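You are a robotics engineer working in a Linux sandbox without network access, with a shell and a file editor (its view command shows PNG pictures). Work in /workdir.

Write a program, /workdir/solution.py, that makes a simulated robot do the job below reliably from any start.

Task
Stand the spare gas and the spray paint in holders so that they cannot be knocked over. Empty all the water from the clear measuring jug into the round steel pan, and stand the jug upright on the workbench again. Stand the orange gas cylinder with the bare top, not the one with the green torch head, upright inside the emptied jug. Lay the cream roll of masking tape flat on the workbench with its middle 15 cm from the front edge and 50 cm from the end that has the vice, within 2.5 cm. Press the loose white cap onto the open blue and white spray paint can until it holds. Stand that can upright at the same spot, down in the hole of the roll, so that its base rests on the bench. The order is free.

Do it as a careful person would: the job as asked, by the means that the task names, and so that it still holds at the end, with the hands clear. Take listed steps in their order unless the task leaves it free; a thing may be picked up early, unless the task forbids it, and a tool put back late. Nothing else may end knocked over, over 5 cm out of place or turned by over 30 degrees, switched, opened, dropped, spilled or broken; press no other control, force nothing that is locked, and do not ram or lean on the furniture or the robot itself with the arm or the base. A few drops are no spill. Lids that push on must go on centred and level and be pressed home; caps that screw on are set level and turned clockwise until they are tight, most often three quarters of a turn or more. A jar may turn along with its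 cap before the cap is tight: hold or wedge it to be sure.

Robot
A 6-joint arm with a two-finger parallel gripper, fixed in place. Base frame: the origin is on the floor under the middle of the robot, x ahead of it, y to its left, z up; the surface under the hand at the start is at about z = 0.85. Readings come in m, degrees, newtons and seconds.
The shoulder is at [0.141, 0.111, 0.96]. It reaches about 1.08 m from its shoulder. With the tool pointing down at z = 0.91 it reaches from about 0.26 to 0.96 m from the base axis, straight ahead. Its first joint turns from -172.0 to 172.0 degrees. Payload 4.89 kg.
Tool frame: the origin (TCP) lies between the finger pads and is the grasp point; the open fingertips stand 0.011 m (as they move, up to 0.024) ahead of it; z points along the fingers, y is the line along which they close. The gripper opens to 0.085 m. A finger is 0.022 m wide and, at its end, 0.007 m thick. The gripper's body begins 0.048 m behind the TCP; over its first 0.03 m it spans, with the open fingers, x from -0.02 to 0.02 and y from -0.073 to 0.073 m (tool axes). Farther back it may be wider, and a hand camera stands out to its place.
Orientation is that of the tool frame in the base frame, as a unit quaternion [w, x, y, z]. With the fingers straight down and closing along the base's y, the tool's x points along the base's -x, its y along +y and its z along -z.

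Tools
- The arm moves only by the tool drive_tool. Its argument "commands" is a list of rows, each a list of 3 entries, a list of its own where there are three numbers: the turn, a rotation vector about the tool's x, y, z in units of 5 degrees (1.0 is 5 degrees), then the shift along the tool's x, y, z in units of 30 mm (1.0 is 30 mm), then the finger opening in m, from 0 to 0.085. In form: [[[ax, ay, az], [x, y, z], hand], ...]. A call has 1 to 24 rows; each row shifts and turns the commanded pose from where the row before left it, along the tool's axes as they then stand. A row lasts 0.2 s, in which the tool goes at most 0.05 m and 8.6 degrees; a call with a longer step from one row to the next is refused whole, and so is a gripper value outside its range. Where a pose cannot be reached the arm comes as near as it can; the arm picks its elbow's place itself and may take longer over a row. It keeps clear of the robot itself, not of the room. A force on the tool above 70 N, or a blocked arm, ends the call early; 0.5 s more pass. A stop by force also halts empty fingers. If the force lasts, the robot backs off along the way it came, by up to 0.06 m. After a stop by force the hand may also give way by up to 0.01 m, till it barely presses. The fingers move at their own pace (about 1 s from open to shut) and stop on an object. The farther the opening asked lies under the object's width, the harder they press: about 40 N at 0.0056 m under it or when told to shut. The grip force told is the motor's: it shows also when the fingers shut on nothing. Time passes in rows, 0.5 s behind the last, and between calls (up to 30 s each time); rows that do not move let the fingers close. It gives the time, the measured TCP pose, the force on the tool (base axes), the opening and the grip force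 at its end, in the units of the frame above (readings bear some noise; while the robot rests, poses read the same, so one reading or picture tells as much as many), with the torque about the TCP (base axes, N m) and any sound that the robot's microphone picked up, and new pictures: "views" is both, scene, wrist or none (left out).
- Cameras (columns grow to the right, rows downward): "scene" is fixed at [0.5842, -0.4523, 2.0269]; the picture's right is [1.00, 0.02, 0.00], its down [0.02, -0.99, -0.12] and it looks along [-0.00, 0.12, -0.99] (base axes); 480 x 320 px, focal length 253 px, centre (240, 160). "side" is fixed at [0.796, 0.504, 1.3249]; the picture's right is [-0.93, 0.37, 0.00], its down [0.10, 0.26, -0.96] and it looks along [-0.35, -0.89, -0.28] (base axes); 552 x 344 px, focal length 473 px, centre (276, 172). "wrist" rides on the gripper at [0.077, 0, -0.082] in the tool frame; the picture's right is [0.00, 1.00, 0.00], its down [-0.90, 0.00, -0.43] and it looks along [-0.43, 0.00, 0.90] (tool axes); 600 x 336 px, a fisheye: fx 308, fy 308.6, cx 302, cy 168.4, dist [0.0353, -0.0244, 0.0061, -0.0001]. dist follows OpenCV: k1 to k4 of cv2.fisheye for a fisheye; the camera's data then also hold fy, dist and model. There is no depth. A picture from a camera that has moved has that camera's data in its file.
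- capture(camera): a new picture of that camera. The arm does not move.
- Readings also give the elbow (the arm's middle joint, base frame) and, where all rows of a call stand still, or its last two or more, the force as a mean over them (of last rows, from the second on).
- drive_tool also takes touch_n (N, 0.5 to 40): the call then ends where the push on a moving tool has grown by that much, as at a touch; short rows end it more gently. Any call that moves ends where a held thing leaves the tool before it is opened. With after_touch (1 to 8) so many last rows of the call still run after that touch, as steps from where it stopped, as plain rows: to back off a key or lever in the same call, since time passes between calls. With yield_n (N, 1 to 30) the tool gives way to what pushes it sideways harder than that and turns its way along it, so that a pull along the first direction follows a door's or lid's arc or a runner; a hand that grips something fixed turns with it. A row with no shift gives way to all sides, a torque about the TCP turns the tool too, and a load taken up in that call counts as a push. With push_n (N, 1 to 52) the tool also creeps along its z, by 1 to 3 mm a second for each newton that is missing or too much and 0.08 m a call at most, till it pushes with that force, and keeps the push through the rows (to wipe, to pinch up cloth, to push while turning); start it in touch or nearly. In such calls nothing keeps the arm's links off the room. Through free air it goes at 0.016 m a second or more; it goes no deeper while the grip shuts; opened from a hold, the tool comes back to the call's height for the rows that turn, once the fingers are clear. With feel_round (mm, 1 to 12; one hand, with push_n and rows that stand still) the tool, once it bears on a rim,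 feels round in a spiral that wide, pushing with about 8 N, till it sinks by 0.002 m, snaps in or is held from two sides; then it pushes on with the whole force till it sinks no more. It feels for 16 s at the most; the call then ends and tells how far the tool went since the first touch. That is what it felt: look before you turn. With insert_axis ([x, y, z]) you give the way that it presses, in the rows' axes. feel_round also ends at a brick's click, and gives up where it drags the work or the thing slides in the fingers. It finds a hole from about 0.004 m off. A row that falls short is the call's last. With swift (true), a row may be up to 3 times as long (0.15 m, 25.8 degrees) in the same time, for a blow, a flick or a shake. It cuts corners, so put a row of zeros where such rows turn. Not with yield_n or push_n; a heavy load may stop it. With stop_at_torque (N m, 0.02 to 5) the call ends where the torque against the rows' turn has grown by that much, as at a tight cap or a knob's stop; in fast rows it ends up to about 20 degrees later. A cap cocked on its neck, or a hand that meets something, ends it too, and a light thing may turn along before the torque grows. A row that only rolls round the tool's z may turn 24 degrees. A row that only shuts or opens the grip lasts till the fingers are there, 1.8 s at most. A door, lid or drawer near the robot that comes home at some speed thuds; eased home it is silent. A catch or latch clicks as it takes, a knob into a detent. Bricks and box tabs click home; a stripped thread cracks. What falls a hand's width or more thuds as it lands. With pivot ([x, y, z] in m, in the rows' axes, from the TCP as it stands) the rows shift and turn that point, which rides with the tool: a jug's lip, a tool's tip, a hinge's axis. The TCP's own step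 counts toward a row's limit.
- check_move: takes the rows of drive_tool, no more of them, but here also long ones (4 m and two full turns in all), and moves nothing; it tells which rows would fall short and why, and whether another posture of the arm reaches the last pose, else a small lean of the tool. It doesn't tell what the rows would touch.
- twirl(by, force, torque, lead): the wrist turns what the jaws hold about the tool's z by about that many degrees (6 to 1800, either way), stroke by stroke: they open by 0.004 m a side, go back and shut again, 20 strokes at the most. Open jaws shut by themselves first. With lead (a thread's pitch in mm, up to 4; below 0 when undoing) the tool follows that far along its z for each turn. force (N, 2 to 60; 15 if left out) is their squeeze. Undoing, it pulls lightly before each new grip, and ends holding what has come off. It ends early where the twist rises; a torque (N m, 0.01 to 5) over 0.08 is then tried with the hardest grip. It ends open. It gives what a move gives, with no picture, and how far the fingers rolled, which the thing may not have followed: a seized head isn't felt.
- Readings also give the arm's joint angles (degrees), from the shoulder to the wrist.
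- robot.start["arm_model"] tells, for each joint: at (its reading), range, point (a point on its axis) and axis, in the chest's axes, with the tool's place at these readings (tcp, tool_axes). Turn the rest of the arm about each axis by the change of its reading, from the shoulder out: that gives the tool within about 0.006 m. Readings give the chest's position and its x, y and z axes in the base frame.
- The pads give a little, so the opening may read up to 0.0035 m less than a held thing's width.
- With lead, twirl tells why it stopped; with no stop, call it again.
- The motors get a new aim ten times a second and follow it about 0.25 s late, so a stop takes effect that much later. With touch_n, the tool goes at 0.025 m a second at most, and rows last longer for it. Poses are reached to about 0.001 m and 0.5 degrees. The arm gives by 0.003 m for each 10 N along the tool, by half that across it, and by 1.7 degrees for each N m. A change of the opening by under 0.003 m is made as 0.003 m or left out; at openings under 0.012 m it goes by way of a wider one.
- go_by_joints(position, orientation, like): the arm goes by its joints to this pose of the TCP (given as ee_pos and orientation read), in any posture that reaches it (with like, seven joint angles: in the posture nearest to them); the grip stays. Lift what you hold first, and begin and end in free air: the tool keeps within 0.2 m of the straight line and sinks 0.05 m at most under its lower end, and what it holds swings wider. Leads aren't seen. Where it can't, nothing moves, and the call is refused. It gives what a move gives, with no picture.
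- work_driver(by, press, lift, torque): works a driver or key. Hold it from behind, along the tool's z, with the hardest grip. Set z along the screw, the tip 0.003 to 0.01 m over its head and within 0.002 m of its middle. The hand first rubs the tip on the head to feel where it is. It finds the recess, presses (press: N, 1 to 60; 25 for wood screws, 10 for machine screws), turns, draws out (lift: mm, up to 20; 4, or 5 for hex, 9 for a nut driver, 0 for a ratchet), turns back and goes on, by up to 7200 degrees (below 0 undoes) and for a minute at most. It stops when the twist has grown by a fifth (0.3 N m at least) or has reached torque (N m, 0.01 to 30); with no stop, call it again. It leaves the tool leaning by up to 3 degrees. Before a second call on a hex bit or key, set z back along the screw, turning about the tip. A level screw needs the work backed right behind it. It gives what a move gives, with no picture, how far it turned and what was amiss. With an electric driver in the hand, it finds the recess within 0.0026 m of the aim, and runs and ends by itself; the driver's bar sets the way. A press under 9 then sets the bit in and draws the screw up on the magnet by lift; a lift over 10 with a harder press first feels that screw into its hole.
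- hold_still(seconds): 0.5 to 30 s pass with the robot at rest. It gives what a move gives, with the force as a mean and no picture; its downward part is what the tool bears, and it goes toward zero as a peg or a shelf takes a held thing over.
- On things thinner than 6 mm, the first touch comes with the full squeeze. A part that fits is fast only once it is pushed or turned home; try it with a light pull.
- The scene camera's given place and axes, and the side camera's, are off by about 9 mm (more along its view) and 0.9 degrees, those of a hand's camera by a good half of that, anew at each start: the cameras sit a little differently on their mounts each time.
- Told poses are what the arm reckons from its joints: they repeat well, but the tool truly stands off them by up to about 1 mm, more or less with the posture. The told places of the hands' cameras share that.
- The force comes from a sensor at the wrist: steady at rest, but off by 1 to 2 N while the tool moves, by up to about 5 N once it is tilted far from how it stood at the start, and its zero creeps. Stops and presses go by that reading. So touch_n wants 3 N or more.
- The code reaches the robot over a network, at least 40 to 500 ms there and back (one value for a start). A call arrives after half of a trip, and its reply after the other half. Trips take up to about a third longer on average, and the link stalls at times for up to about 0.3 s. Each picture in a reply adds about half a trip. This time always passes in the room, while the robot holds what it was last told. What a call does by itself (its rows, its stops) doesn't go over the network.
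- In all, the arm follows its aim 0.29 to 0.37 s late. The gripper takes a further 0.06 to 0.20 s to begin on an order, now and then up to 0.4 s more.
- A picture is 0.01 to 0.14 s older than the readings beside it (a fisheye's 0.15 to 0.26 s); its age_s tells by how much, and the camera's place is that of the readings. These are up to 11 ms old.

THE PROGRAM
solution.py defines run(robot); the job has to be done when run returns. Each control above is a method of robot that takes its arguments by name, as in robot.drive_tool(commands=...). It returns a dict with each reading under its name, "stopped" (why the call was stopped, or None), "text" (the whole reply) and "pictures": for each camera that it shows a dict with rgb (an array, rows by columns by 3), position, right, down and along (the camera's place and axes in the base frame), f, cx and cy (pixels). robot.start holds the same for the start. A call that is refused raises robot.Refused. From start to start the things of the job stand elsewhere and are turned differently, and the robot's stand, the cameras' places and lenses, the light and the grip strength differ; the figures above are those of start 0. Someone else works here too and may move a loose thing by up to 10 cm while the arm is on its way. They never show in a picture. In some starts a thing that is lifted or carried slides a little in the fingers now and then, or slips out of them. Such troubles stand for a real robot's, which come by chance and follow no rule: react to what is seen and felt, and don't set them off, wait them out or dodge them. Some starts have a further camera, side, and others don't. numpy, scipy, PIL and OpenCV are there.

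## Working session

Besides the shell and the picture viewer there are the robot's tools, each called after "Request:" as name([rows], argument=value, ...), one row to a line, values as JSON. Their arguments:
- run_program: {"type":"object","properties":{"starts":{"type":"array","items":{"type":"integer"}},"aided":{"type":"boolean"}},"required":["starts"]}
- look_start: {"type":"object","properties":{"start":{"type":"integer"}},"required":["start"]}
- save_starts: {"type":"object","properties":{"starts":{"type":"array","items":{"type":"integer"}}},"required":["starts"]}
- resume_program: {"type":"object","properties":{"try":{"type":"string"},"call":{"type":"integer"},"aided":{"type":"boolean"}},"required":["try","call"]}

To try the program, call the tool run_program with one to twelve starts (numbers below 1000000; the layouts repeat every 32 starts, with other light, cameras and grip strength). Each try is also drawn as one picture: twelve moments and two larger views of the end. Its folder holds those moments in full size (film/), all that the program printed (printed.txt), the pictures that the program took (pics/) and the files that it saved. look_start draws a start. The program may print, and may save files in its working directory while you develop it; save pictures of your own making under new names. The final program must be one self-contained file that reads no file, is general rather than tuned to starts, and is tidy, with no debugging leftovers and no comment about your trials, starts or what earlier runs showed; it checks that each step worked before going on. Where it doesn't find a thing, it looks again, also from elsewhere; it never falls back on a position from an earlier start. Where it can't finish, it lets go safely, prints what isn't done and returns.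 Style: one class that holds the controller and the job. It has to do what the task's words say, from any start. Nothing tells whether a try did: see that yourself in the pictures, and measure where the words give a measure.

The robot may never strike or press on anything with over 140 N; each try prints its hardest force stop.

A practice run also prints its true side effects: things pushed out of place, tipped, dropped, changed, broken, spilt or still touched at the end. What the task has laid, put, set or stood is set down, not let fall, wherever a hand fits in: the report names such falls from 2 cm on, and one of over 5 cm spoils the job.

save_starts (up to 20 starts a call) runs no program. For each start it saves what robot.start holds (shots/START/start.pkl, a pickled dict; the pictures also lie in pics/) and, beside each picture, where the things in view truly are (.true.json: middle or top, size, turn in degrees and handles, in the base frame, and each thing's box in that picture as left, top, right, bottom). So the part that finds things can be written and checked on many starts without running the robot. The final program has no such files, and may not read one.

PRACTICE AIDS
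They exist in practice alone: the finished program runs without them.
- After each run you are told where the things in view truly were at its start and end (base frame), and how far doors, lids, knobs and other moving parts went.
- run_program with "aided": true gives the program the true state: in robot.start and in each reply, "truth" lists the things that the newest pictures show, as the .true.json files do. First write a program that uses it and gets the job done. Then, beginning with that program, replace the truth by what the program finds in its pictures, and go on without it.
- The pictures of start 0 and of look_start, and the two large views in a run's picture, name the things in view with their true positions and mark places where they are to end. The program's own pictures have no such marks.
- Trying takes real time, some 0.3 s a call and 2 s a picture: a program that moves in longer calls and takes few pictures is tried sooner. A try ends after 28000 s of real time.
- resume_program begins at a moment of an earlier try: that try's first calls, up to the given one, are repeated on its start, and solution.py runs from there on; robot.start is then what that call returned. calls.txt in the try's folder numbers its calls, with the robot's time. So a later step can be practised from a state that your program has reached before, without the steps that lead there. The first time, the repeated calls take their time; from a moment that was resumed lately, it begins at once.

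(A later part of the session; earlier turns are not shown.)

View /workdir/v/m1.png

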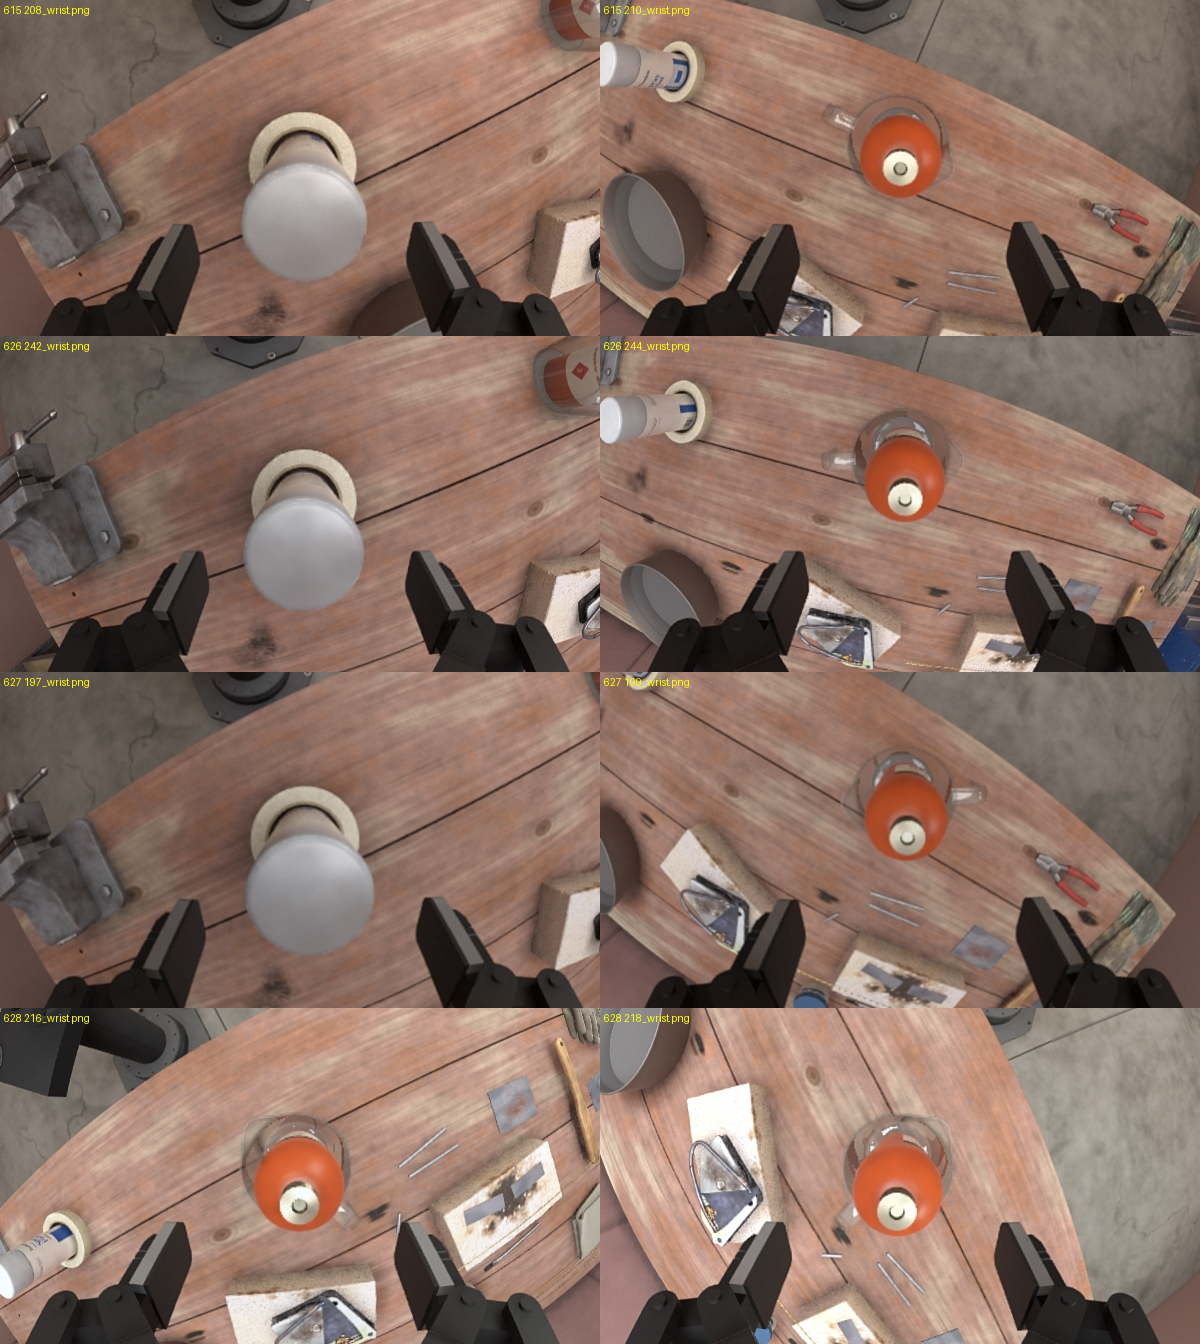

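View /workdir/runs/041_start628/film.png

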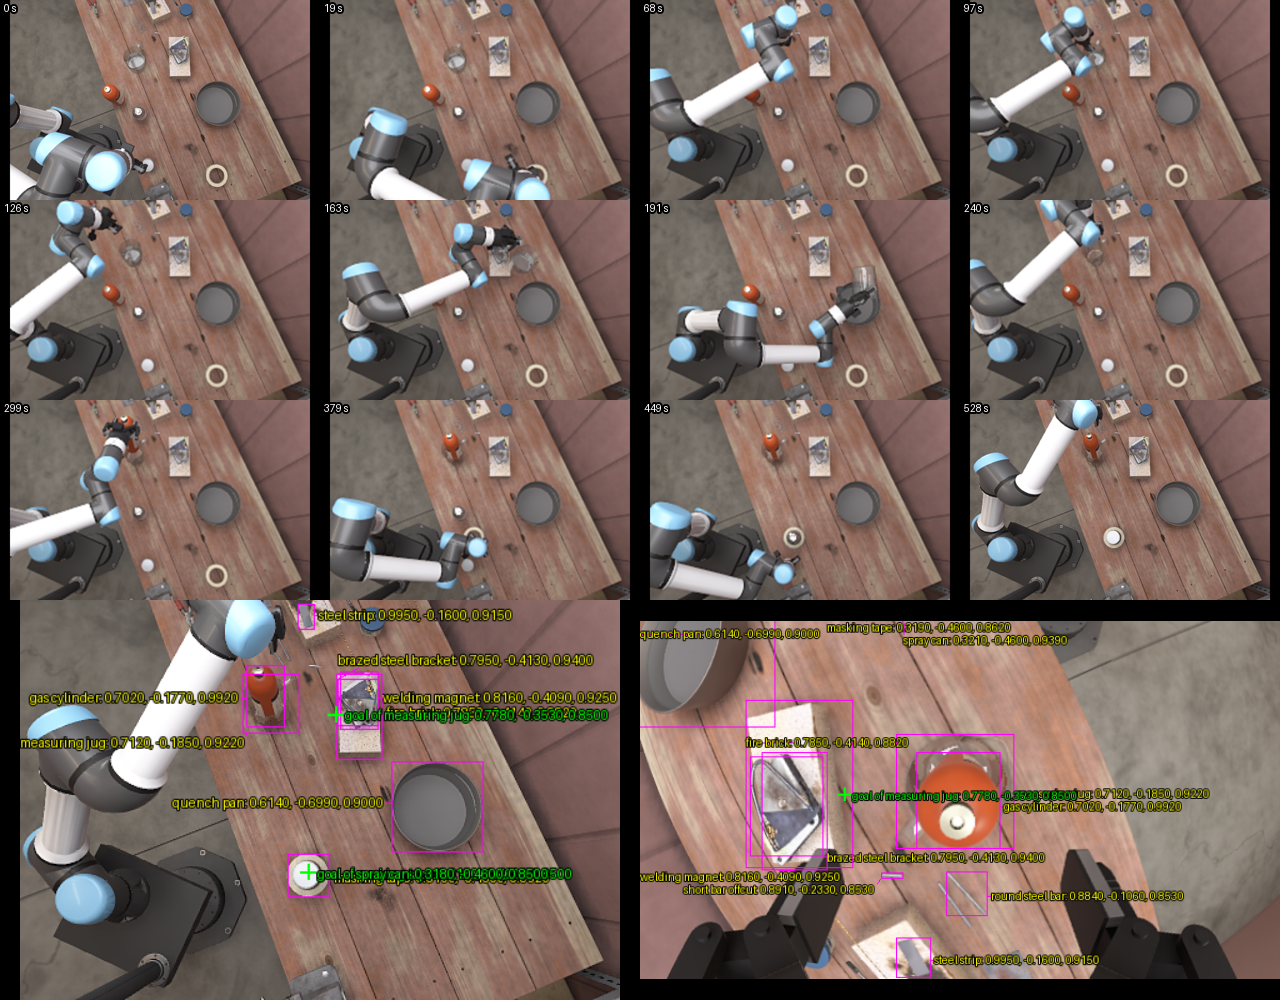

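```bash
cd /workdir && grep -n -i -E "truth|open\(|imwrite|\.save\(|pickle|debug|trial|earlier run|TODO|sleep" solution.py; grep -n "print(" solution.py; grep -n -E "^(class|def|import|from) " solution.py; python3 -m py_compile solution.py && echo compiles; cat runs/039_*/printed.txt runs/040_*/printed.txt runs/041_*/printed.txt | sort | uniq -c; grep -l Trouble runs/039_*/printed.txt runs/040_*/printed.txt runs/041_*/printed.txt; rm -rf __pycache__
```

```text
1124:        if plan.cost > 5.0 / (1 + len(self.missed)) and self.lay_in_the_open(name, plan.cost - 1.0):
1134:    def lay_in_the_open(self, name, limit):
1379:            print(f"Trouble: {trouble}")
1435:        print("Not done: " + "; ".join(left) + "." if left else "The job is done.")
6:import collections
7:import itertools
8:import math
9:from types import SimpleNamespace
11:import cv2
12:import numpy as np
13:from scipy.optimize import least_squares
14:from scipy.spatial.transform import Rotation
80:def turn(axis, degrees):
87:def pose(position, rotation=np.eye(3)):
94:def shifted(poses, offset):
98:def upright(frame, height=0.0):
103:def tilt(frame):
108:def middle(name, frame):
112:def resting(name, points, angle):
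120:def backed(poses, distance):
125:def aim(azimuth, lean=0.0):
130:def heading(degrees):
135:def bearing(vector):
140:def wrap(degrees):
144:def norm(vectors):
148:def dot(a, b):
152:def apply(poses, points):
157:def circle(radius, height, count):
161:def between(a, b, shares):
168:def gaps(poses):
174:def resample(poses, step, degrees, ease=0):
192:def ramp(value, zero, one):
196:def choices(*values):
201:def grid(xs, ys):
206:def square(reach, step):
212:def project(view, points):
221:def sample(image, pixels):
229:def spaced(line, count):
236:class Job:
1438:def run(robot):
compiles
     32 The job is done.
      1 Trouble: the can met something on its way down
      1 Trouble: the can slipped out of the fingers
      1 Trouble: the cap slipped out of the fingers
      1 Trouble: the gas slipped out of the fingers
      2 Trouble: the jug slipped out of the fingers
      2 Trouble: the tape slipped out of the fingers
runs/039_start600/printed.txt
runs/040_start620/printed.txt
runs/040_start622/printed.txt
runs/040_start623/printed.txt
runs/041_start626/printed.txt
runs/041_start628/printed.txt
runs/041_start631/printed.txt
```

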